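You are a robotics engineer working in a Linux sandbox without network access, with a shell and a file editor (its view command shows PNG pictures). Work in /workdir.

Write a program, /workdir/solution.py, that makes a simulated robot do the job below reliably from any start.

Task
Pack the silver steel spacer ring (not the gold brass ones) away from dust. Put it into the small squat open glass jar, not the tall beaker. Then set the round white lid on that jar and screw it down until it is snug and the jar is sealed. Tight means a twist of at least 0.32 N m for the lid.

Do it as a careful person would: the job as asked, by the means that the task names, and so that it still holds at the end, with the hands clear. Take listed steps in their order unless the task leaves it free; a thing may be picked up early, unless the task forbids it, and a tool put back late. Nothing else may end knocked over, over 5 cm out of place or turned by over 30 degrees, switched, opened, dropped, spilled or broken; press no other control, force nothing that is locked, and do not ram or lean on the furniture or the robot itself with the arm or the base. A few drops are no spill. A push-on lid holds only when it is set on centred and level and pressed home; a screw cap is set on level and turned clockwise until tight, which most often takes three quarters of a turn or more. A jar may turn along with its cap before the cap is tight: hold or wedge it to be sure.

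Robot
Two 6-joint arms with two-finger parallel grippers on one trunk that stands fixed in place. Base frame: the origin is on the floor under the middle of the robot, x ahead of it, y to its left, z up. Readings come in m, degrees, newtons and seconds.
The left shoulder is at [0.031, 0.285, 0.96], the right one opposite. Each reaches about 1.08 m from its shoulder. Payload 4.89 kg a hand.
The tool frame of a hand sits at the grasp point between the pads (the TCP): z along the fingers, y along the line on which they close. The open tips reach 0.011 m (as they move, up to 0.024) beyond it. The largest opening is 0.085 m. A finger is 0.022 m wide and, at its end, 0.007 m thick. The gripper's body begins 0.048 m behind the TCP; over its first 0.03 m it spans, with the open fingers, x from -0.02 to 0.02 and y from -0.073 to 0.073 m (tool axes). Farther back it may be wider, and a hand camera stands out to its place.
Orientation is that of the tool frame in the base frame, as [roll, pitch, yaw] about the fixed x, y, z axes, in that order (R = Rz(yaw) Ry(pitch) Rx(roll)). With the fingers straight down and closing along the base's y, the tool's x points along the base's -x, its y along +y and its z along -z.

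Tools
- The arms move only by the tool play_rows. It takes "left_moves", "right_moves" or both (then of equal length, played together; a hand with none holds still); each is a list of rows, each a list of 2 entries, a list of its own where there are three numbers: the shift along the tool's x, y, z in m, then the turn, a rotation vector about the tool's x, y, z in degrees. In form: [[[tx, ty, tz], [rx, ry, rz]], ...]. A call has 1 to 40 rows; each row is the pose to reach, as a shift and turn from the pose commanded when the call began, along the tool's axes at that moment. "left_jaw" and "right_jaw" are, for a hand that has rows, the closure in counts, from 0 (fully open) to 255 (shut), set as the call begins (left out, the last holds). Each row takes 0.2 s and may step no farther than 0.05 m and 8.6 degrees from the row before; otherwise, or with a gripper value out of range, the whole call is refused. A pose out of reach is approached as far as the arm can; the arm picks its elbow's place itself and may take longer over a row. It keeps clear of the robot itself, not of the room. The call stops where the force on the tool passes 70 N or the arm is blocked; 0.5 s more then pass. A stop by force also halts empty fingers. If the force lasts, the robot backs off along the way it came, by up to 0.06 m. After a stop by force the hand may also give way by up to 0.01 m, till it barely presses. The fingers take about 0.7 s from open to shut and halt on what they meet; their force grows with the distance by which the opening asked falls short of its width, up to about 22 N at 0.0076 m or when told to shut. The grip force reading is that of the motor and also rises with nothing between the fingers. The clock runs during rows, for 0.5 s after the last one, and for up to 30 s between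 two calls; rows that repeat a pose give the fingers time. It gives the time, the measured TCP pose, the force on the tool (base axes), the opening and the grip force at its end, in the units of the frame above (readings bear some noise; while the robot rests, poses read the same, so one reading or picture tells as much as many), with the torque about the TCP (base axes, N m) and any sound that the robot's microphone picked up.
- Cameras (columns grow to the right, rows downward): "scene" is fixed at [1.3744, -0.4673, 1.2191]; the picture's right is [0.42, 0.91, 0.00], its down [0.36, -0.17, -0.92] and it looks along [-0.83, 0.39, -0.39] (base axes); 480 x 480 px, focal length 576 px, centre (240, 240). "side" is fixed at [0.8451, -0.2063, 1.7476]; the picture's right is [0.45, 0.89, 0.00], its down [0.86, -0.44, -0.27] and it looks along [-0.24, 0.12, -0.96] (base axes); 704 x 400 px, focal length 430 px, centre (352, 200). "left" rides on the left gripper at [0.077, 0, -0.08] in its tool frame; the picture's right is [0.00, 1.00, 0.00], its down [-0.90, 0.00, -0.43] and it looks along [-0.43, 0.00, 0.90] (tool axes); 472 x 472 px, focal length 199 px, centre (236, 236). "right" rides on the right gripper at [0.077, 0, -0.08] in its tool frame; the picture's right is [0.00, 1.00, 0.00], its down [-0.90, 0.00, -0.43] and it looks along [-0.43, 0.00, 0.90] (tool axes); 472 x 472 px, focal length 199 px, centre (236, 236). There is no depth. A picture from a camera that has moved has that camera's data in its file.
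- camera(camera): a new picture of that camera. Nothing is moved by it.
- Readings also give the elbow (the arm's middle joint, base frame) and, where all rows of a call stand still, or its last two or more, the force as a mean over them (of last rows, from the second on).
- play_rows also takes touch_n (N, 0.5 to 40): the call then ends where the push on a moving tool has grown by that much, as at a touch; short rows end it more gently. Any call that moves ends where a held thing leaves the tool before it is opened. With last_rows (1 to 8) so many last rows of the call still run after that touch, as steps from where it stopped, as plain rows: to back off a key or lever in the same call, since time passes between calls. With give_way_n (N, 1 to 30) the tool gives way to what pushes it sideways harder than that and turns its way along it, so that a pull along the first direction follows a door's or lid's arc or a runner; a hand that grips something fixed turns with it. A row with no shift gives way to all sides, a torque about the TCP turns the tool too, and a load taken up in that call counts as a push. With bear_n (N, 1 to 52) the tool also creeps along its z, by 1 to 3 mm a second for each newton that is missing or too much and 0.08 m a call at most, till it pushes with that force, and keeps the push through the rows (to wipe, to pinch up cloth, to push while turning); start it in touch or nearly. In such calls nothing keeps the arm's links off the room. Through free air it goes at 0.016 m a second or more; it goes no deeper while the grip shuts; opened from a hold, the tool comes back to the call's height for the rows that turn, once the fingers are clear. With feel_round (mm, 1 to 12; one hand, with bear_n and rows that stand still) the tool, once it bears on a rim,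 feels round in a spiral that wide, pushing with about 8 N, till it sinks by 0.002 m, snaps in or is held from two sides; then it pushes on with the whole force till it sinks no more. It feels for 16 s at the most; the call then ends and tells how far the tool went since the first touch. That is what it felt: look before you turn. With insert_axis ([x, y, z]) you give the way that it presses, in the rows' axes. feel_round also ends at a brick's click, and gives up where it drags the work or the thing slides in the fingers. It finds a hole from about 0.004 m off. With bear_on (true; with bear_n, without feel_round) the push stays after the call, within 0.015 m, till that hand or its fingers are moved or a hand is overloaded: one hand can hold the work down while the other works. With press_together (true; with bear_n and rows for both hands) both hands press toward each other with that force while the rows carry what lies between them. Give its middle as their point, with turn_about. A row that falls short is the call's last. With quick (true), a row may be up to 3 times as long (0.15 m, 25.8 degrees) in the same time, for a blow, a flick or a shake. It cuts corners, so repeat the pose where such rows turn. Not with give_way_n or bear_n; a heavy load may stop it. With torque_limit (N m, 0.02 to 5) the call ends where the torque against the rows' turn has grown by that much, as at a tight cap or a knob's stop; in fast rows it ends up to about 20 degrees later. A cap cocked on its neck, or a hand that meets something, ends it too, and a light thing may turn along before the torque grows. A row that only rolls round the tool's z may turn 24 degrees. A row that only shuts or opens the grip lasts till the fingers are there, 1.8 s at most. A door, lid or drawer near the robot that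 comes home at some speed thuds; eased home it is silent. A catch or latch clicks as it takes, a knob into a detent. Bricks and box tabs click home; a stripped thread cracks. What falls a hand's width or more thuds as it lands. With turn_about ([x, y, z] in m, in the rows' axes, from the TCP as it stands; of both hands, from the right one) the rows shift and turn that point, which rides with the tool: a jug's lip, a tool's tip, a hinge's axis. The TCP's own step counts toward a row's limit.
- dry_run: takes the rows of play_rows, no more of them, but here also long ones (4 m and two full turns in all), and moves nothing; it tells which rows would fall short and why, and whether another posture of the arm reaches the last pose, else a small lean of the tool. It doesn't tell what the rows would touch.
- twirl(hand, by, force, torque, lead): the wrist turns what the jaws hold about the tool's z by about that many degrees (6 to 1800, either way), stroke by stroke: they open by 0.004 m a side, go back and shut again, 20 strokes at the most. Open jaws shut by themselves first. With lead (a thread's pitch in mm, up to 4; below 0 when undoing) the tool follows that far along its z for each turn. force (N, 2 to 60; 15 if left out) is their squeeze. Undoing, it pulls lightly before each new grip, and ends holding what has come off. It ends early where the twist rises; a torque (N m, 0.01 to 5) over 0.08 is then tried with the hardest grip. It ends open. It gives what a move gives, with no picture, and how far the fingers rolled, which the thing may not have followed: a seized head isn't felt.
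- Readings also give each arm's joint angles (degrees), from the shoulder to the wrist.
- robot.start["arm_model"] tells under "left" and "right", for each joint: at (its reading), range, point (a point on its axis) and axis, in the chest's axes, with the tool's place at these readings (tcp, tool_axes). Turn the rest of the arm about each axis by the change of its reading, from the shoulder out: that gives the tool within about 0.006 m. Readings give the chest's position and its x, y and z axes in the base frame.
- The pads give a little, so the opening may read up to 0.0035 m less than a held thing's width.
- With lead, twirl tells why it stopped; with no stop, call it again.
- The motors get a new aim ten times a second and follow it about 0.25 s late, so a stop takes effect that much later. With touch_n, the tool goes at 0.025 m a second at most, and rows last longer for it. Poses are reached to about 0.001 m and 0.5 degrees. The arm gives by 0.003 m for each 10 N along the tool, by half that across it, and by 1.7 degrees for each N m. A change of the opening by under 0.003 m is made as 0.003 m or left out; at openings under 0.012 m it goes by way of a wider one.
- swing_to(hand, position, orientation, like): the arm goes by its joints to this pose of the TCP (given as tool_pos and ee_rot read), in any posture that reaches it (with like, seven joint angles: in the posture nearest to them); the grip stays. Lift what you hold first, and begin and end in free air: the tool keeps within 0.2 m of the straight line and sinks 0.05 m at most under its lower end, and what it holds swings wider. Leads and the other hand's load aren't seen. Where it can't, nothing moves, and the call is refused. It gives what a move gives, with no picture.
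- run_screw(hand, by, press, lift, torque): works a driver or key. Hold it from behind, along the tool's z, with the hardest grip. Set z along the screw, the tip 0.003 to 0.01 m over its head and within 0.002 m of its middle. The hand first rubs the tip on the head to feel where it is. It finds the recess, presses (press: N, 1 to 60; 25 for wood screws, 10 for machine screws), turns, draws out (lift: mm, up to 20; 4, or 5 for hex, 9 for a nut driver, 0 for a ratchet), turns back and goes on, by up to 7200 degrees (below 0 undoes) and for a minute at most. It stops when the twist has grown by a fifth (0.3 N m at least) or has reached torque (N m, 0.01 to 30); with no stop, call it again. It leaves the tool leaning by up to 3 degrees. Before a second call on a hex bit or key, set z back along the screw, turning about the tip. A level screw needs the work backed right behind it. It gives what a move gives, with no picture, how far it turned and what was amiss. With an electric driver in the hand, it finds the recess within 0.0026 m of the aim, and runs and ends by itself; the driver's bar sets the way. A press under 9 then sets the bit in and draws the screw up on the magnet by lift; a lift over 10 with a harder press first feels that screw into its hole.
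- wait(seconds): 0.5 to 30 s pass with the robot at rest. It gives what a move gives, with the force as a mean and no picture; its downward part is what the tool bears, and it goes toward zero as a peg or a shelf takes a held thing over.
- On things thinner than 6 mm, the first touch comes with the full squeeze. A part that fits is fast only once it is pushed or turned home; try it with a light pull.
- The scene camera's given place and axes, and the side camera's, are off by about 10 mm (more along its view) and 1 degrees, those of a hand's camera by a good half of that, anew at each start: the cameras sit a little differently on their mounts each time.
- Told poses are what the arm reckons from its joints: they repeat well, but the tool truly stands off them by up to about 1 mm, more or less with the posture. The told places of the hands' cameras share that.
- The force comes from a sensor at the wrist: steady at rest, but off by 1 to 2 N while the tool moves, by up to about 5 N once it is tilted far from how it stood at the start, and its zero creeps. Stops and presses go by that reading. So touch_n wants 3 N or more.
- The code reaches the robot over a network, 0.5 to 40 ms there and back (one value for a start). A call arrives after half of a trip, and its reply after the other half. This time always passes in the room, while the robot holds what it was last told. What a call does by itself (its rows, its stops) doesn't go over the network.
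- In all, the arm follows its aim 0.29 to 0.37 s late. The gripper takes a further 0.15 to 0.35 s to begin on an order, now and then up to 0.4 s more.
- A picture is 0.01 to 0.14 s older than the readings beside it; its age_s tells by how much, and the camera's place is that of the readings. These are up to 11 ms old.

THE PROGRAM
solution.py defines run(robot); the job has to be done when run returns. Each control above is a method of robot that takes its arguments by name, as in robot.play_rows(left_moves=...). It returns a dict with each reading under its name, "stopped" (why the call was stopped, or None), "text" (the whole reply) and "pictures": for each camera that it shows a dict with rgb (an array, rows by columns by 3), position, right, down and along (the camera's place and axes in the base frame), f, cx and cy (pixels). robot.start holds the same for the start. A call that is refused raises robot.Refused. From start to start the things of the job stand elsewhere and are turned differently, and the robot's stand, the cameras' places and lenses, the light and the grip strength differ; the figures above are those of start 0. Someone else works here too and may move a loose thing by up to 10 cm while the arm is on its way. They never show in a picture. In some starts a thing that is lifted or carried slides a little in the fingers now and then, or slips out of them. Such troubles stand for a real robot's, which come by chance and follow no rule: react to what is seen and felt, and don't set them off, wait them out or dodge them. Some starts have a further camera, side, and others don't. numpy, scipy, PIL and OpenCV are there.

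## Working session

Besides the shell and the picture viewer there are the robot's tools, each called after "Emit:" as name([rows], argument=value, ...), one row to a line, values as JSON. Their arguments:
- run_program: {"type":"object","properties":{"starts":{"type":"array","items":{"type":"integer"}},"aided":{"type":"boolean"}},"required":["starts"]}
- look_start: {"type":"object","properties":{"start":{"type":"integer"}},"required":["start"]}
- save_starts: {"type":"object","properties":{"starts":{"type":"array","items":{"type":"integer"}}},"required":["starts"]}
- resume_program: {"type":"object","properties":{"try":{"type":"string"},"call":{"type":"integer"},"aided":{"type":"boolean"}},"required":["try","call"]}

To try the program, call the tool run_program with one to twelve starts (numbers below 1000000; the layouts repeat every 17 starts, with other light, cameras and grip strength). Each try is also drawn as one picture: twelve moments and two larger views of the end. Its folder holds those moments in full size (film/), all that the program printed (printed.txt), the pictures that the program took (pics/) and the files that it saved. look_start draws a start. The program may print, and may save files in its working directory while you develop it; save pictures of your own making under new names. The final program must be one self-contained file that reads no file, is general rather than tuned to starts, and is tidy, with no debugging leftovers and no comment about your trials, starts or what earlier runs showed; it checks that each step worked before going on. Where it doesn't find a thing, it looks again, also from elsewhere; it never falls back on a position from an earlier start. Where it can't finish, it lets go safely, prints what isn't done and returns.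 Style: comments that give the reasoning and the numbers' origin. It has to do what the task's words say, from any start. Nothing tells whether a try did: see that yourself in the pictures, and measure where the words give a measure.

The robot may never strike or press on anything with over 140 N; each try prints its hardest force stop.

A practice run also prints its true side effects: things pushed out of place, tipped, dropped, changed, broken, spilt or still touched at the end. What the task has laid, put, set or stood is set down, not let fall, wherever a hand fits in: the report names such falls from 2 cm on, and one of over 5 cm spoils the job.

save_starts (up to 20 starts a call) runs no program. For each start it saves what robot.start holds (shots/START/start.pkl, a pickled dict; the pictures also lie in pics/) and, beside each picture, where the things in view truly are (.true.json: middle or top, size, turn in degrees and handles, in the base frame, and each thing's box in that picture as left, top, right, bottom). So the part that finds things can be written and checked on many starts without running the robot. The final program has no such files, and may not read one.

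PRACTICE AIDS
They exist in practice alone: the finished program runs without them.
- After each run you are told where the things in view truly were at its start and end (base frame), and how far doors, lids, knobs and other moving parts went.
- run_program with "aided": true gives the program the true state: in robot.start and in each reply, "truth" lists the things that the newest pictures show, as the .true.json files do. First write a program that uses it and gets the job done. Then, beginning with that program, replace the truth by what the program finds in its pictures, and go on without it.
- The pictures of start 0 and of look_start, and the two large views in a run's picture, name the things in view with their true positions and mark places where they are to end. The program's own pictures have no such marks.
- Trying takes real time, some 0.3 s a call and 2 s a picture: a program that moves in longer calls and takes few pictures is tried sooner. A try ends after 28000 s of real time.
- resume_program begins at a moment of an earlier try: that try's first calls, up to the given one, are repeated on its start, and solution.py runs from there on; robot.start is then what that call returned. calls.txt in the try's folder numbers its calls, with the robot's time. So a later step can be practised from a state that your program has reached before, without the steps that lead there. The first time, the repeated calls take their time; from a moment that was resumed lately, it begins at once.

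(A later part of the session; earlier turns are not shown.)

Emit:
run_program(starts=[61,64,67,68,69,71,73,74,76,79,80,81], aided=true)

```text
start 61: the program ran to its end; ended at 455 s after 220 calls; force stops 0; side effects: none; picture: runs/033_start61/film.png
truly, at the start (base frame, m): steel spacer middle [0.929, -0.075, 0.765], turned -118.0 degrees; crystal jar middle [0.798, 0.199, 0.786], turned -177.0 degrees
truly, at the end (base frame, m): steel spacer middle [0.801, 0.198, 0.769], turned -148.0 degrees; crystal jar middle [0.8, 0.198, 0.786], turned 177.0 degrees
truly, parts that move: upper mirror knob turns from 0 (shut) to 120 (open) degrees: 0 at the start, 0 to 0 on the way, 0 at the end; lower mirror knob turns from 0 (shut) to 120 (open) degrees: 0 at the start, 0 to 0 on the way, 0 at the end; waveplate lever turns from 0 (shut) to 46 (open) degrees: -0 at the start, -0 to -0 on the way, -0 at the end
The spacer is in the jar; the lid was turned 267 degrees, to 0.49 N m.

start 64: the program ran to its end; ended at 756 s after 333 calls; force stops 0; side effects: none; picture: runs/033_start64/film.png
truly, at the start (base frame, m): steel spacer middle [0.829, -0.194, 0.765], turned -169.0 degrees; crystal jar middle [0.946, 0.084, 0.786], turned 105.0 degrees
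truly, at the end (base frame, m): steel spacer middle [0.946, 0.086, 0.769], turned -40.0 degrees; crystal jar middle [0.946, 0.085, 0.786], turned -132.0 degrees
truly, parts that move: upper mirror knob turns from 0 (shut) to 120 (open) degrees: 0 at the start, 0 to 0 on the way, 0 at the end; lower mirror knob turns from 0 (shut) to 120 (open) degrees: 0 at the start, 0 to 0 on the way, 0 at the end; waveplate lever turns from 0 (shut) to 46 (open) degrees: -0 at the start, -0 to -0 on the way, -0 at the end; filter wheel turns from 0 (shut) to 270 (open) degrees: 0 at the start, 0 to 0 on the way, 0 at the end
Once more: the jaws missed the steel spacer
The spacer is in the jar; the lid was turned 266 degrees, to 0.58 N m.
Once more: the left arm stopped short (stopped in row 5 (left hand): the held thing left the tool; the commanded pose is now the measured one)

start 67: the program ran to its end; ended at 548 s after 284 calls; force stops 0; side effects: none; picture: runs/033_start67/film.png
truly, at the start (base frame, m): steel spacer middle [0.826, 0.079, 0.765], turned -123.0 degrees; crystal jar middle [0.898, 0.129, 0.786], turned 49.0 degrees; lid middle [1.035, 0.485, 0.943], turned -90.0 degrees
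truly, at the end (base frame, m): steel spacer middle [0.902, 0.13, 0.769], turned -154.0 degrees; crystal jar middle [0.902, 0.131, 0.786], turned 49.0 degrees
truly, parts that move: upper mirror knob turns from 0 (shut) to 120 (open) degrees: 0 at the start, 0 to 0 on the way, 0 at the end; lower mirror knob turns from 0 (shut) to 120 (open) degrees: 0 at the start, 0 to 0 on the way, 0 at the end; pump line valve knob turns from 0 (shut) to 90 (open) degrees: 0 at the start, 0 to 0 on the way, 0 at the end
Once more: the left arm stopped short (stopped in row 6 (left hand): the held thing left the tool; the commanded pose is now the measured one)
The spacer is in the jar; the lid was turned 263 degrees, to 0.53 N m.

start 68: the program ran to its end; ended at 597 s after 285 calls; force stops 0; side effects: none; picture: runs/033_start68/film.png
truly, at the start (base frame, m): steel spacer middle [0.814, -0.4, 0.765], turned 159.0 degrees; crystal jar middle [0.73, 0.132, 0.786], turned -114.0 degrees; upper mirror knob middle [1.017, -0.232, 0.862], turned to 0.0 degrees (shut 0.0, open 120.0); cured mirror middle [0.983, -0.4, 0.768], turned -98.0 degrees; waveplate lever middle [1.064, -0.429, 0.854], turned to -0.0 degrees (shut 0.0, open 46.0); hex key middle [0.985, -0.54, 0.762], turned -90.0 degrees; lower mirror knob middle [1.041, -0.208, 0.828], turned to 0.0 degrees (shut 0.0, open 120.0); lid middle [1.035, 0.385, 0.943], turned -90.0 degrees
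truly, at the end (base frame, m): steel spacer middle [0.729, 0.132, 0.769], turned 99.0 degrees; crystal jar middle [0.729, 0.132, 0.786], turned -114.0 degrees
truly, parts that move: upper mirror knob turns from 0 (shut) to 120 (open) degrees: 0 at the start, 0 to 0 on the way, 0 at the end; waveplate lever turns from 0 (shut) to 46 (open) degrees: -0 at the start, -0 to -0 on the way, -0 at the end; lower mirror knob turns from 0 (shut) to 120 (open) degrees: 0 at the start, 0 to 0 on the way, 0 at the end; filter wheel turns from 0 (shut) to 270 (open) degrees: 0 at the start, 0 to 0 on the way, 0 at the end; beam shutter slides from 0 (shut) to 25 (open) mm: 0 at the start, 0 to 0 on the way, 0 at the end
Once more: the steel spacer has been moved
The spacer is in the jar; the lid was turned 262 degrees, to 0.53 N m.

start 69: the program ran to its end; ended at 460 s after 218 calls; force stops 0; side effects: none; picture: runs/033_start69/film.png
truly, at the start (base frame, m): steel spacer middle [0.81, 0.083, 0.765], turned 175.0 degrees; crystal jar middle [0.895, 0.172, 0.786], turned -150.0 degrees
truly, at the end (base frame, m): steel spacer middle [0.895, 0.173, 0.769], turned 109.0 degrees; crystal jar middle [0.895, 0.172, 0.786], turned -159.0 degrees
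truly, parts that move: upper mirror knob turns from 0 (shut) to 120 (open) degrees: 0 at the start, 0 to 0 on the way, 0 at the end; lower mirror knob turns from 0 (shut) to 120 (open) degrees: 0 at the start, 0 to 0 on the way, 0 at the end
The spacer is in the jar; the lid was turned 274 degrees, to 0.57 N m.

start 71: the program ran to its end; ended at 498 s after 241 calls; force stops 0; side effects: none; picture: runs/033_start71/film.png
truly, at the start (base frame, m): steel spacer middle [0.802, -0.276, 0.765], turned 43.0 degrees; crystal jar middle [0.924, -0.121, 0.786], turned 81.0 degrees
truly, at the end (base frame, m): steel spacer middle [0.925, -0.122, 0.769], turned -19.0 degrees; crystal jar middle [0.925, -0.121, 0.786], turned 61.0 degrees
truly, parts that move: upper mirror knob turns from 0 (shut) to 120 (open) degrees: 0 at the start, 0 to 0 on the way, 0 at the end; lower mirror knob turns from 0 (shut) to 120 (open) degrees: 0 at the start, 0 to 0 on the way, 0 at the end; waveplate lever turns from 0 (shut) to 46 (open) degrees: -0 at the start, -0 to -0 on the way, -0 at the end; filter wheel turns from 0 (shut) to 270 (open) degrees: 0 at the start, 0 to 0 on the way, 0 at the end
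The spacer is in the jar; the lid was turned 267 degrees, to 0.50 N m.

start 73: the program ran to its end; ended at 181 s after 99 calls; force stops 0; side effects: none; picture: runs/033_start73/film.png
truly, at the start (base frame, m): steel spacer middle [0.588, -0.1, 0.765], turned -19.0 degrees; crystal jar middle [0.246, 0.15, 0.786], turned 131.0 degrees; upper mirror knob middle [0.517, -0.032, 0.862], turned to 0.0 degrees (shut 0.0, open 120.0); lid middle [0.535, 0.585, 0.943], turned -90.0 degrees; lower mirror knob middle [0.541, -0.008, 0.828], turned to 0.0 degrees (shut 0.0, open 120.0); waveplate lever middle [0.564, -0.229, 0.854], turned to -0.0 degrees (shut 0.0, open 46.0); sensor dust cap middle [0.771, -0.051, 0.845], turned -90.0 degrees; deionised water bottle middle [0.535, 0.585, 0.854], turned -90.0 degrees; lab beaker middle [0.535, 0.49, 0.807], turned -90.0 degrees; medium optical post middle [0.6, 0.07, 0.79], turned -90.0 degrees; cured mirror middle [0.483, -0.2, 0.768], turned -98.0 degrees; thumbscrew middle [0.508, 0.333, 0.775], turned -90.0 degrees; thumbscrew middle [0.532, 0.31, 0.775], turned -90.0 degrees; short optical post middle [0.51, 0.14, 0.791], turned -90.0 degrees; screw tray middle [0.52, 0.3, 0.771], turned -90.0 degrees; thumbscrew middle [0.508, 0.287, 0.775], turned -90.0 degrees
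truly, at the end (base frame, m): steel spacer middle [0.588, -0.1, 0.765], turned -19.0 degrees; crystal jar middle [0.246, 0.15, 0.786], turned 131.0 degrees; beam shutter middle [0.56, -0.492, 0.865], slid to 0.0 (shut 0.0, open 0.025); filter wheel middle [0.584, -0.418, 0.845], turned to 0.0 degrees (shut 0.0, open 270.0); lid middle [0.4, 0.13, 0.766], turned -90.0 degrees; waveplate lever middle [0.564, -0.229, 0.854], turned to -0.0 degrees (shut 0.0, open 46.0); long optical post middle [0.51, 0.18, 0.803], turned -90.0 degrees; short optical post middle [0.51, 0.14, 0.791], turned -90.0 degrees; hex key middle [0.485, -0.34, 0.762], turned -90.0 degrees; post rack middle [0.51, 0.12, 0.773], turned -90.0 degrees; upper mirror knob middle [0.517, -0.032, 0.862], turned to 0.0 degrees (shut 0.0, open 120.0); beam block on its post middle [0.72, -0.41, 0.825], turned 0.0 degrees; red filter on its post middle [0.72, -0.485, 0.822], turned 0.0 degrees; thumbscrew middle [0.508, 0.287, 0.775], turned -90.0 degrees; lower mirror knob middle [0.541, -0.008, 0.828], turned to 0.0 degrees (shut 0.0, open 120.0); thumbscrew middle [0.532, 0.264, 0.775], turned -90.0 degrees
truly, parts that move: upper mirror knob turns from 0 (shut) to 120 (open) degrees: 0 at the start, 0 to 0 on the way, 0 at the end; lower mirror knob turns from 0 (shut) to 120 (open) degrees: 0 at the start, 0 to 0 on the way, 0 at the end; waveplate lever turns from 0 (shut) to 46 (open) degrees: -0 at the start, -0 to -0 on the way, -0 at the end; filter wheel turns from 0 (shut) to 270 (open) degrees: 0 at the start, 0 to 0 on the way, 0 at the end; beam shutter slides from 0 (shut) to 25 (open) mm: 0 at the start, 0 to 0 on the way, 0 at the end
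Once more: no clear way for the left arm
Once more: no clear way for the left arm
Once more: no clear way for the left arm
Once more: no clear way for the left arm
Once more: no clear way for the left arm
Once more: no clear way for the left arm
Once more: no clear way for the left arm
Once more: no clear way for the left arm
Once more: no clear way for the left arm
Once more: no clear way for the left arm
Once more: no clear way for the left arm
Once more: no clear way for the left arm
Stopped: twelve attempts failed. Not done: putting the spacer in the jar, setting the lid on, screwing the lid tight, putting the jar back.
The hands stay where they are: no clear way for the left arm

start 74: the program ran to its end; ended at 459 s after 214 calls; force stops 0; side effects: none; picture: runs/033_start74/film.png
truly, at the start (base frame, m): steel spacer middle [0.969, -0.378, 0.765], turned 160.0 degrees; crystal jar middle [0.807, 0.077, 0.786], turned -142.0 degrees
truly, at the end (base frame, m): steel spacer middle [0.806, 0.079, 0.769], turned 104.0 degrees; crystal jar middle [0.807, 0.079, 0.786], turned -141.0 degrees
truly, parts that move: upper mirror knob turns from 0 (shut) to 120 (open) degrees: 0 at the start, 0 to 0 on the way, 0 at the end; waveplate lever turns from 0 (shut) to 46 (open) degrees: -0 at the start, -0 to -0 on the way, -0 at the end; lower mirror knob turns from 0 (shut) to 120 (open) degrees: 0 at the start, 0 to 0 on the way, 0 at the end; filter wheel turns from 0 (shut) to 270 (open) degrees: 0 at the start, 0 to 0 on the way, 0 at the end; beam shutter slides from 0 (shut) to 25 (open) mm: 0 at the start, 0 to 0 on the way, 0 at the end
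The spacer is in the jar; the lid was turned 263 degrees, to 0.49 N m.

start 76: the program ran to its end; ended at 443 s after 229 calls; force stops 0; side effects: none; picture: runs/033_start76/film.png
truly, at the start (base frame, m): steel spacer middle [0.961, 0.632, 0.765], turned -15.0 degrees; crystal jar middle [0.594, 0.59, 0.786], turned 158.0 degrees
truly, at the end (base frame, m): steel spacer middle [0.595, 0.591, 0.769], turned -73.0 degrees; crystal jar middle [0.594, 0.59, 0.786], turned 158.0 degrees; lid middle [0.594, 0.59, 0.813], turned -64.0 degrees
truly, parts that move: upper mirror knob turns from 0 (shut) to 120 (open) degrees: 0 at the start, 0 to 0 on the way, 0 at the end; lower mirror knob turns from 0 (shut) to 120 (open) degrees: 0 at the start, 0 to 0 on the way, 0 at the end; waveplate lever turns from 0 (shut) to 46 (open) degrees: -0 at the start, -0 to -0 on the way, -0 at the end; filter wheel turns from 0 (shut) to 270 (open) degrees: 0 at the start, 0 to 0 on the way, 0 at the end
Once more: the left arm stopped short (stopped in row 5 (left hand): the held thing left the tool; the commanded pose is now the measured one)
Stopped: no room at the bench's edge. Not done: screwing the lid tight, putting the jar back.

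start 79: the program ran to its end; ended at 678 s after 330 calls; force stops 0; side effects: none; picture: runs/033_start79/film.png
truly, at the start (base frame, m): steel spacer middle [0.908, -0.154, 0.765], turned 51.0 degrees; crystal jar middle [0.983, 0.333, 0.786], turned -131.0 degrees
truly, at the end (base frame, m): steel spacer middle [0.983, 0.333, 0.769], turned -10.0 degrees; crystal jar middle [0.983, 0.333, 0.786], turned -130.0 degrees
truly, parts that move: vent valve knob turns from 0 (shut) to 90 (open) degrees: 0 at the start, 0 to 0 on the way, 0 at the end; upper mirror knob turns from 0 (shut) to 120 (open) degrees: 0 at the start, 0 to 0 on the way, 0 at the end; waveplate lever turns from 0 (shut) to 46 (open) degrees: -0 at the start, -0 to -0 on the way, -0 at the end; lower mirror knob turns from 0 (shut) to 120 (open) degrees: 0 at the start, 0 to 0 on the way, 0 at the end; pump line valve knob turns from 0 (shut) to 90 (open) degrees: 0 at the start, 0 to 0 on the way, 0 at the end
Once more: the jar with its lid has been moved
The spacer is in the jar; the lid was turned 262 degrees, to 0.50 N m.

start 80: the program ran to its end; ended at 601 s after 284 calls; force stops 0; side effects: none; picture: runs/033_start80/film.png
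truly, at the start (base frame, m): steel spacer middle [0.892, -0.197, 0.765], turned -159.0 degrees; crystal jar middle [0.76, 0.183, 0.786], turned 0.0 degrees; lid middle [1.035, 0.485, 0.943], turned -90.0 degrees; lab beaker middle [1.035, 0.39, 0.807], turned -90.0 degrees; thumbscrew middle [1.008, 0.233, 0.775], turned -90.0 degrees; deionised water bottle middle [1.035, 0.485, 0.854], turned -90.0 degrees; thumbscrew middle [1.008, 0.187, 0.775], turned -90.0 degrees
truly, at the end (base frame, m): steel spacer middle [0.76, 0.183, 0.769], turned -175.0 degrees; crystal jar middle [0.76, 0.183, 0.786], turned -3.0 degrees
truly, parts that move: upper mirror knob turns from 0 (shut) to 120 (open) degrees: 0 at the start, 0 to 0 on the way, 0 at the end; lower mirror knob turns from 0 (shut) to 120 (open) degrees: 0 at the start, 0 to 0 on the way, 0 at the end; waveplate lever turns from 0 (shut) to 46 (open) degrees: -0 at the start, -0 to -0 on the way, -0 at the end; filter wheel turns from 0 (shut) to 270 (open) degrees: 0 at the start, 0 to 0 on the way, 0 at the end; beam shutter slides from 0 (shut) to 25 (open) mm: 0 at the start, 0 to 0 on the way, 0 at the end
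Once more: the steel spacer has been moved
The spacer is in the jar; the lid was turned 266 degrees, to 0.53 N m.

start 81: the program ran to its end; ended at 660 s after 299 calls; force stops 0; side effects: none; picture: runs/033_start81/film.png
truly, at the start (base frame, m): steel spacer middle [0.829, -0.194, 0.765], turned -169.0 degrees; crystal jar middle [0.946, 0.084, 0.786], turned 105.0 degrees
truly, at the end (base frame, m): steel spacer middle [0.947, 0.082, 0.769], turned 155.0 degrees; crystal jar middle [0.947, 0.083, 0.786], turned 121.0 degrees
truly, parts that move: upper mirror knob turns from 0 (shut) to 120 (open) degrees: 0 at the start, 0 to 0 on the way, 0 at the end; lower mirror knob turns from 0 (shut) to 120 (open) degrees: 0 at the start, 0 to 0 on the way, 0 at the end; waveplate lever turns from 0 (shut) to 46 (open) degrees: -0 at the start, -0 to -0 on the way, -0 at the end
Once more: the left arm stopped short (stopped in row 5 (left hand): the held thing left the tool; the commanded pose is now the measured one)
The spacer is in the jar; the lid was turned 263 degrees, to 0.50 N m.
```

```bash
cd /workdir; ls; wc -l src/*.py; cat build.sh; cat f.sh
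```

```text
__pycache__
build.sh
cal2.py
cal_all.py
cnt.txt
data
dv.py
e1.py
e2.py
e3.py
e4.py
ed.py
exlib.py
f.sh
lg.sh
main.py
mont.py
p1.py
p10.py
p11.py
p2.py
p3.py
p4.py
p5.py
p6.py
p7.py
p8.py
p9.py
pics
probe1.py
probe2.py
probe3.py
probe4.py
probe5.py
res.py
runs
shots
solution.py
src
src_015
src_018
src_026
src_029
src_032
src_033
st.py
st2.py
start0
t1.py
t10.py
t11.py
t12.py
t13.py
t14.py
t15.py
t16.py
t17.py
t18.py
t19.py
t2.py
t20.py
t21.py
t22.py
t23.py
t24.py
t25.py
t26.py
t27.py
t28.py
t29.py
t3.py
t30.py
t31.py
t32.py
t33.py
t4.py
t5.py
t6.py
t7.py
t8.py
t9.py
v
vis.py
  129 src/a_head.py
  446 src/b_vision.py
  177 src/c_arm.py
  819 src/d_job.py
  111 src/z_dev.py
 1682 total
#!/bin/bash
cd /workdir
cat src/a_head.py src/b_vision.py src/c_arm.py src/d_job.py > main.py
if [ "$1" = clean ]; then cp main.py solution.py; else cat main.py src/z_dev.py $1 > solution.py; fi
python3 -m py_compile solution.py && wc -l main.py
#!/bin/bash
grep -v -e calibrate -e views_from -e '> travel' -e '> let_go' -e '> forget' -e ' 9 0.42' -e ' 7 0.55' runs/$1/dev.txt | awk -v a=$2 -v b=${3:-9999} '$1>=a && $1<=b' | grep -v -e "${X:- play }" | sed -e 's/np.float64//g;s/array//g;s/  */ /g' -e "s/[(',)]//g" -e 's/; the commanded.*//;s/stopped in row/row/;s/ cpu .*//;s/the force on the tool changed.*/TOUCH/' | cut -c1-${W:-150}
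```

```bash
cd /workdir; cat src/a_head.py src/c_arm.py
```

```text
"""Pack the steel spacer in the small glass jar and screw the lid down.

The hand cameras map the bench and find the three things by their round edges. One hand lowers
the spacer into the jar and sets the lid on. Then one hand holds the jar from the side while the
other turns the lid until its wrist feels the twist that the task asks for, with a margin.

Lengths are in metres and angles in degrees. Heights count from the bench top. A pose is
(x, y, z, yaw, lean_x, lean_y): the tool points straight down, is leant by a level rotation vector
and then turned about the vertical. Such poses can be blended in a straight line.
"""
from collections import namedtuple
from itertools import chain, groupby, islice, product

import cv2
import numpy as np
from scipy.spatial import cKDTree
from scipy.spatial.distance import cdist
from scipy.spatial.transform import Rotation

# Radii and heights are those of the parts; `grip` is the height down to which the fingertips go.
# The edges are the circles (radius, height) that each part shows from above. `sure` is the edge
# score (0 to 1) that lies between the part and its look-alikes.
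Thing = namedtuple("Thing", "name radius height grip edges sure")
SPACER = Thing("steel spacer", 0.0125, 0.011, 0.003,
               ((0.0035, 0.012), (0.0118, 0.012), (0.013, 0.003)), 0.54)
LID = Thing("lid", 0.022, 0.013, 0.003, ((0.021, 0.013), (0.0225, 0.003)), 0.25)
JAR = Thing("jar", 0.026, 0.053, 0.016,
            ((0.019, 0.040), (0.0215, 0.042), (0.026, 0.026), (0.0185, 0.050), (0.0265, 0.004)), 0.42)
CAPPED = Thing("jar with its lid", 0.026, 0.060, 0.016, ((0.021, 0.059), (0.0225, 0.050)), 0.25)

# After a fall, the spacer may stand on its edge and the lid may lie open side up.
ON_EDGE = Thing("spacer on its edge", 0.0135, 0.025, 0.010, ((0.0125, 0.0125),), 0.35)
UPTURNED = Thing("upturned lid", 0.022, 0.013, 0.003, ((0.0197, 0.013), (0.022, 0.013)), 0.5)
FORMS = (SPACER, ON_EDGE), (LID, UPTURNED), (CAPPED, JAR)

# A thing in a hand: the middle of its foot in the tool frame, the tilt that keeps it level, and
# the opening at which the jaws rest on it.
Load = namedtuple("Load", "thing foot tilt width")

JAR_FLOOR = 0.004      # thickness of the jar's bottom
LID_SEAT = 0.0465      # the lid's lower rim as it rests on the start of the thread
PITCH = 0.004          # the lid sinks by this much in a full turn
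TIGHT = 0.32           # N m, from the task
SNUG = 0.48            # N m aimed for: half as much again covers the sensor's error

LIFT = 0.02            # a carried thing clears the rings and the lid, which are 13 mm high
OPEN = 0.0852          # largest opening of the jaws
CAMERA = np.array([0.077, 0.0, -0.08])     # hand camera in the tool frame
DOWN = np.diag([-1.0, 1.0, -1.0])          # tool axes with the fingers straight down
UP = np.array([0.0, 0.0, 1.0])


class Hitch(Exception):
    """A step did not go as planned; it may work when tried afresh."""


class Stuck(Exception):
    """The job cannot be finished."""


def first_of(choices, complaint):
    for choice in choices:
        return choice
    raise Stuck(complaint)


def forms_of(thing):
    return next(forms for forms in FORMS if thing in forms)


def wrap(angle):
    return (angle + 180) % 360 - 180


def heading(vector):
    return np.degrees(np.arctan2(vector[1], vector[0]))


def direction(angle):
    return np.array([np.cos(np.radians(angle)), np.sin(np.radians(angle)), 0.0])


def turn(vector):
    return Rotation.from_rotvec(vector, degrees=True).as_matrix()


def axes(pose):
    return turn(UP * pose[3]) @ turn([pose[4], pose[5], 0]) @ DOWN


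def pose_of(position, frame, near_yaw):
    """The pose of a tool frame, with the yaw that lies within half a turn of near_yaw."""
    back = -frame[:, 2]
    lean = direction(heading(back) + 90) * np.degrees(np.arccos(np.clip(back[2], -1, 1)))
    yaw = near_yaw + wrap(heading(turn(-lean) @ -frame[:, 0]) - near_yaw)
    return np.r_[position, yaw, (turn(-UP * yaw) @ lean)[:2]]


def shifted(pose, shift):
    return np.r_[pose[:3] + shift, pose[3:]]


def above(pose, rise):
    """The pose `rise` higher on its line of approach: plumb for 15 mm, then along the fingers."""
    along = axes(pose)[:, 2]
    slope = along / along[2] if along[2] < -0.6 else UP          # a level hand rises plumb
    return shifted(pose, min(rise, 0.015) * UP + max(rise - 0.015, 0) * slope)


def spun(pose, angle):
    """The pose turned about the tool's own axis."""
    return np.r_[pose[:3], pose[3] + angle, (turn(-UP * angle) @ np.r_[pose[4:], 0])[:2]]


def pitched(pose, angle, point):
    """The pose with its tilt grown by an angle, about a level line through a point."""
    result = np.r_[pose[:5], pose[5] - angle]
    result[:3] = point + axes(result) @ axes(pose).T @ (pose[:3] - point)
    return result


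def between(poses, step, angle):
    """Poses along a chain of straight stretches, at most step and angle apart."""
    out = []
    for a, b in zip(poses, poses[1:]):
        swing = abs(b[3] - a[3]) + np.linalg.norm(b[4:] - a[4:])
        count = int(np.ceil(max(np.linalg.norm(b[:3] - a[:3]) / step, swing / angle, 1e-6)))
        out += list(np.linspace(a, b, count + 1)[1:])
    return out


# ---------------------------------------------------------------------------------------- arms

def fingertip(opening):
    """How far the tips reach beyond the TCP: the fingers swing forward as they close."""
    return np.interp(opening, (0.0, 0.032, 0.045, 0.052, 0.065, OPEN),
                     (0.0238, 0.0234, 0.0217, 0.0205, 0.0174, 0.0107))


def hand_spheres(opening):
    """Spheres (x, y, z, radius) in the tool frame that fill the gripper and its camera."""
    pad, tip = opening / 2, fingertip(opening)
    finger = [(x, pad + 0.0035, tip - back, 0.004) for x in (-0.007, 0, 0.007) for back in (0.004, 0.011, 0.018)]
    finger += [(x, pad + out, tip - back, radius) for x in (-0.005, 0.005) for out, back, radius in
               ((0.007, 0.027, 0.007), (0.013, 0.039, 0.010), (0.019, 0.052, 0.012))]
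    finger += [(0, pad / 2 + 0.032, -0.06, 0.017), (0, pad / 4 + 0.042, -0.085, 0.017), (0, 0.015, -0.068, 0.02)]
    finger += [(-0.04, 0.007, z, 0.014) for z in (-0.093, -0.105)]                     # connector box
    finger += [(x, 0.011, z, 0.016) for x, z in ((0.073, -0.095), (0.092, -0.086))]    # camera
    body = [(0.05, 0, -0.11, 0.02), (0, 0, -0.115, 0.038), (0, 0, -0.15, 0.04), (0, 0, -0.19, 0.045)]
    return np.array(finger + [(x, -y, z, radius) for x, y, z, radius in finger] + body)


class Arm:
    """One arm: its kinematics (the link lengths are those of arm_model) and its motions."""

    def __init__(self, robot, name):
        self.robot, self.name = robot, name
        self.side = 1 if name == "right" else -1
        model = robot.start["arm_model"][name]
        self.base = np.array(robot.start["chest position"]) + model["point"][0]
        self.limits = np.delete(model["range"], 2, axis=0)       # the third joint is a dummy
        self.flipped = False           # wrist folded over the top, to hold the tool nearly level
        self.opening = OPEN            # where the jaws came to rest; self.width is the newest reading
        self.shut = False
        self.load = None
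        self.pose = np.zeros(6)
        self.read(robot.start)

    def read(self, reply):
        frame = Rotation.from_euler("xyz", reply[self.name + "_ee_rot"], degrees=True).as_matrix()
        self.pose = pose_of(reply[self.name + "_tool_pos"], frame, self.pose[3])
        self.width = reply[self.name + "_width"]
        self.force = np.array(reply[self.name + "_ft_force"])
        self.twist = reply[self.name + "_ft_torque"][2]
        return reply["stopped"]

    def bearing(self, place):
        """The heading from this arm's base to a place."""
        return heading(place[:2] - self.base[:2])

    def span(self, place):
        return np.linalg.norm(place[:2] - self.base[:2])

    def posture(self, pose, flipped):
        """The joint angles for a pose and the corners of the arm's links; None if out of reach."""
        frame, flip = axes(pose), -1 if flipped else 1
        along = frame[:, 2]
        wrist = pose[:3] - 0.242 * along
        if self.span(wrist) < 0.2:
            return None
        swing = self.bearing(wrist) - np.degrees(np.arcsin(self.side * 0.134 / self.span(wrist)))
        ahead, inward = direction(swing), self.side * direction(swing + 90)
        pitch = np.arctan2(-flip * along @ ahead, -flip * along[2])
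        link = ahead * np.cos(pitch) - UP * np.sin(pitch)
        knuckle = wrist - 0.1 * link
        out, rise = (knuckle - self.base) @ ahead, knuckle[2] - self.base[2]
        cosine = (out ** 2 + rise ** 2 - 0.425 ** 2 - 0.392 ** 2) / (2 * 0.425 * 0.392)
        if abs(cosine) > 1:
            return None
        bend = np.arccos(cosine)
        shoulder = np.arctan2(out, rise) - np.arctan2(0.392 * np.sin(bend), 0.425 + 0.392 * cosine)
        roll = np.arctan2(np.cross(link, along) @ frame[:, 0], -link @ frame[:, 0])
        joints = np.r_[self.side * swing, np.degrees([shoulder, bend, shoulder + bend - pitch,
                                                      flip * np.arccos(along @ inward), self.side * roll])]
        joints[3] = (joints[3] + 76) % 360 - 76                  # into the middle of its range
        rolled = self.side * (swing + 180 * flipped - pose[3])   # a yaw may not be wound up a turn
        joints[5] = rolled + wrap(joints[5] - rolled)
        margin = np.array([8, 8, 5 if flipped else 12, 8, 8, 6])  # a straight elbow is imprecise
        if (joints < self.limits[:, 0] + margin).any() or (joints > self.limits[:, 1] - margin).any():
            return None
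        elbow = self.base + 0.425 * (ahead * np.sin(shoulder) + UP * np.cos(shoulder))
        return joints, (self.base + 0.138 * inward, elbow + 0.138 * inward, elbow,
                        knuckle - 0.134 * inward, knuckle, wrist)

    def spheres(self, pose, flipped, opening, load=None):
        """The arm, the hand and its load as spheres in the base frame; None if out of reach."""
        posture = self.posture(pose, flipped)
        if posture is None:
            return None
        corners, frame = posture[1], axes(pose)
        hand = hand_spheres(opening)
        parts = [np.c_[hand[:, :3] @ frame.T + pose[:3], hand[:, 3]]]
        for a, b, count in zip(corners, corners[1:], (6, 2, 7, 3, 3)):
            parts.append(np.c_[np.linspace(a, b, count + 1)[1:], np.full(count, 0.06)])
        if load:
            thing, foot = load[:2]
            parts.append([(*(pose[:3] + frame @ foot + (thing.radius - 0.006) * direction(angle) + height * UP), 0.007)
                          for angle in range(0, 360, 45) for height in np.arange(0.006, thing.height, 0.012)])
        return np.concatenate(parts)

    def now(self):
        """The spheres of the arm as it stands; of the hand alone if a joint is near its limit."""
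        spheres = self.spheres(self.pose, self.flipped, self.opening)
        return np.array([[*(self.pose[:3] + 0.12 * UP), 0.15]]) if spheres is None else spheres

    def play(self, rows, **options):
        return self.read(self.robot.play_rows(**{self.name + "_moves": rows}, **options))

    def move(self, *targets, step=0.04, **options):
        """Go through poses in straight lines. Returns why it stopped early, or None."""
        path = between([self.pose, *targets], step, 8)
        path += [path[-1]] * 2                                   # comes to rest, for sharp pictures
        for first in range(0, len(path), 38):
            start, frame = self.pose[:3], axes(self.pose)
            batch = path[first:first + 38]
            rows = [[list(frame.T @ (pose[:3] - start)),
                     list(Rotation.from_matrix(frame.T @ axes(pose)).as_rotvec(degrees=True))] for pose in batch]
            self.pose = batch[len(batch) // 2]                   # wherever it ends, the yaw is near this
            stopped = self.play(rows, **options)
            if stopped:
                return stopped
        return None

    def go(self, *targets, **options):
        """A move that has to arrive."""
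        stopped = self.move(*targets, **options)
        if not stopped and np.linalg.norm(self.pose[:3] - targets[-1][:3]) > 0.002:
            stopped = self.move(targets[-1], **options)          # a long move may not have settled
        if stopped or np.linalg.norm(self.pose[:3] - targets[-1][:3]) > 0.004:
            raise Hitch(f"the {self.name} arm stopped short ({stopped})")

    def swing(self, pose, flipped):
        """Go to a pose by the joints, which lets the wrist fold the other way."""
        reply = self.robot.swing_to(
            hand=self.name, position=list(pose[:3]), like=list(np.insert(self.posture(pose, flipped)[0], 2, 0)),
            orientation=list(Rotation.from_matrix(axes(pose)).as_euler("xyz", degrees=True)))
        self.pose, self.flipped = pose, reply[self.name + "_joint angles"][5] < 0
        if self.read(reply) or self.flipped != flipped:
            raise Hitch(f"the {self.name} wrist did not fold over")

    def jaws(self, opening):
        self.play([[[0, 0, 0], [0, 0, 0]]], **{self.name + "_jaw": int(round(255 * (1 - opening / OPEN)))})
        self.opening, self.shut = opening or self.width, opening == 0

    def grips(self, thing):
        """Whether the jaws rest on something as wide as this thing; the pads give by up to 3.5 mm."""
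        least = SPACER.height if thing is ON_EDGE else 2 * thing.radius
        return least - 0.0045 < self.width < 2 * thing.radius + 0.002

    def take_up(self, thing, foot):
        """Note that the jaws hold a thing whose foot is at this point; they have centred it."""
        self.load = Load(thing, axes(self.pose).T @ (foot - self.pose[:3]) * (1, 0, 1), -self.pose[5], self.width)

    def has_load(self):
        """Whether the jaws still rest where they took the load, or on the spacer in another way."""
        return abs(self.width - self.load.width) < 0.003 or self.load.thing is ON_EDGE and self.grips(ON_EDGE)

    def weigh(self):
        """What the hand bears at rest; the sensor's zero creeps, so only changes mean anything."""
        self.read(self.robot.wait(seconds=1.5))
        return -self.force[2]

    def foot(self):
        return self.pose[:3] + axes(self.pose) @ self.load.foot

    def feel_down(self, pose, slack):
        """Sink onto a pose until something is touched, or slack beyond it.

        Returns how far above the pose the touch came, or None. The last stretch goes at 5 mm a
        second, so that the arm's lag adds only a few newtons to the 4 N that count as a touch.
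        """
        near = shifted(pose, (slack + 0.002) * UP)
        stopped = self.pose[2] > near[2] and self.move(near, step=0.004, touch_n=5)
        # Lag and the arm's give make a touch tell some 3 mm of commanded way after it happens.
        stopped = stopped or self.move(shifted(pose, -(slack + 0.003) * UP), step=0.001, touch_n=4)
        return self.pose[2] - pose[2] if stopped else None
```

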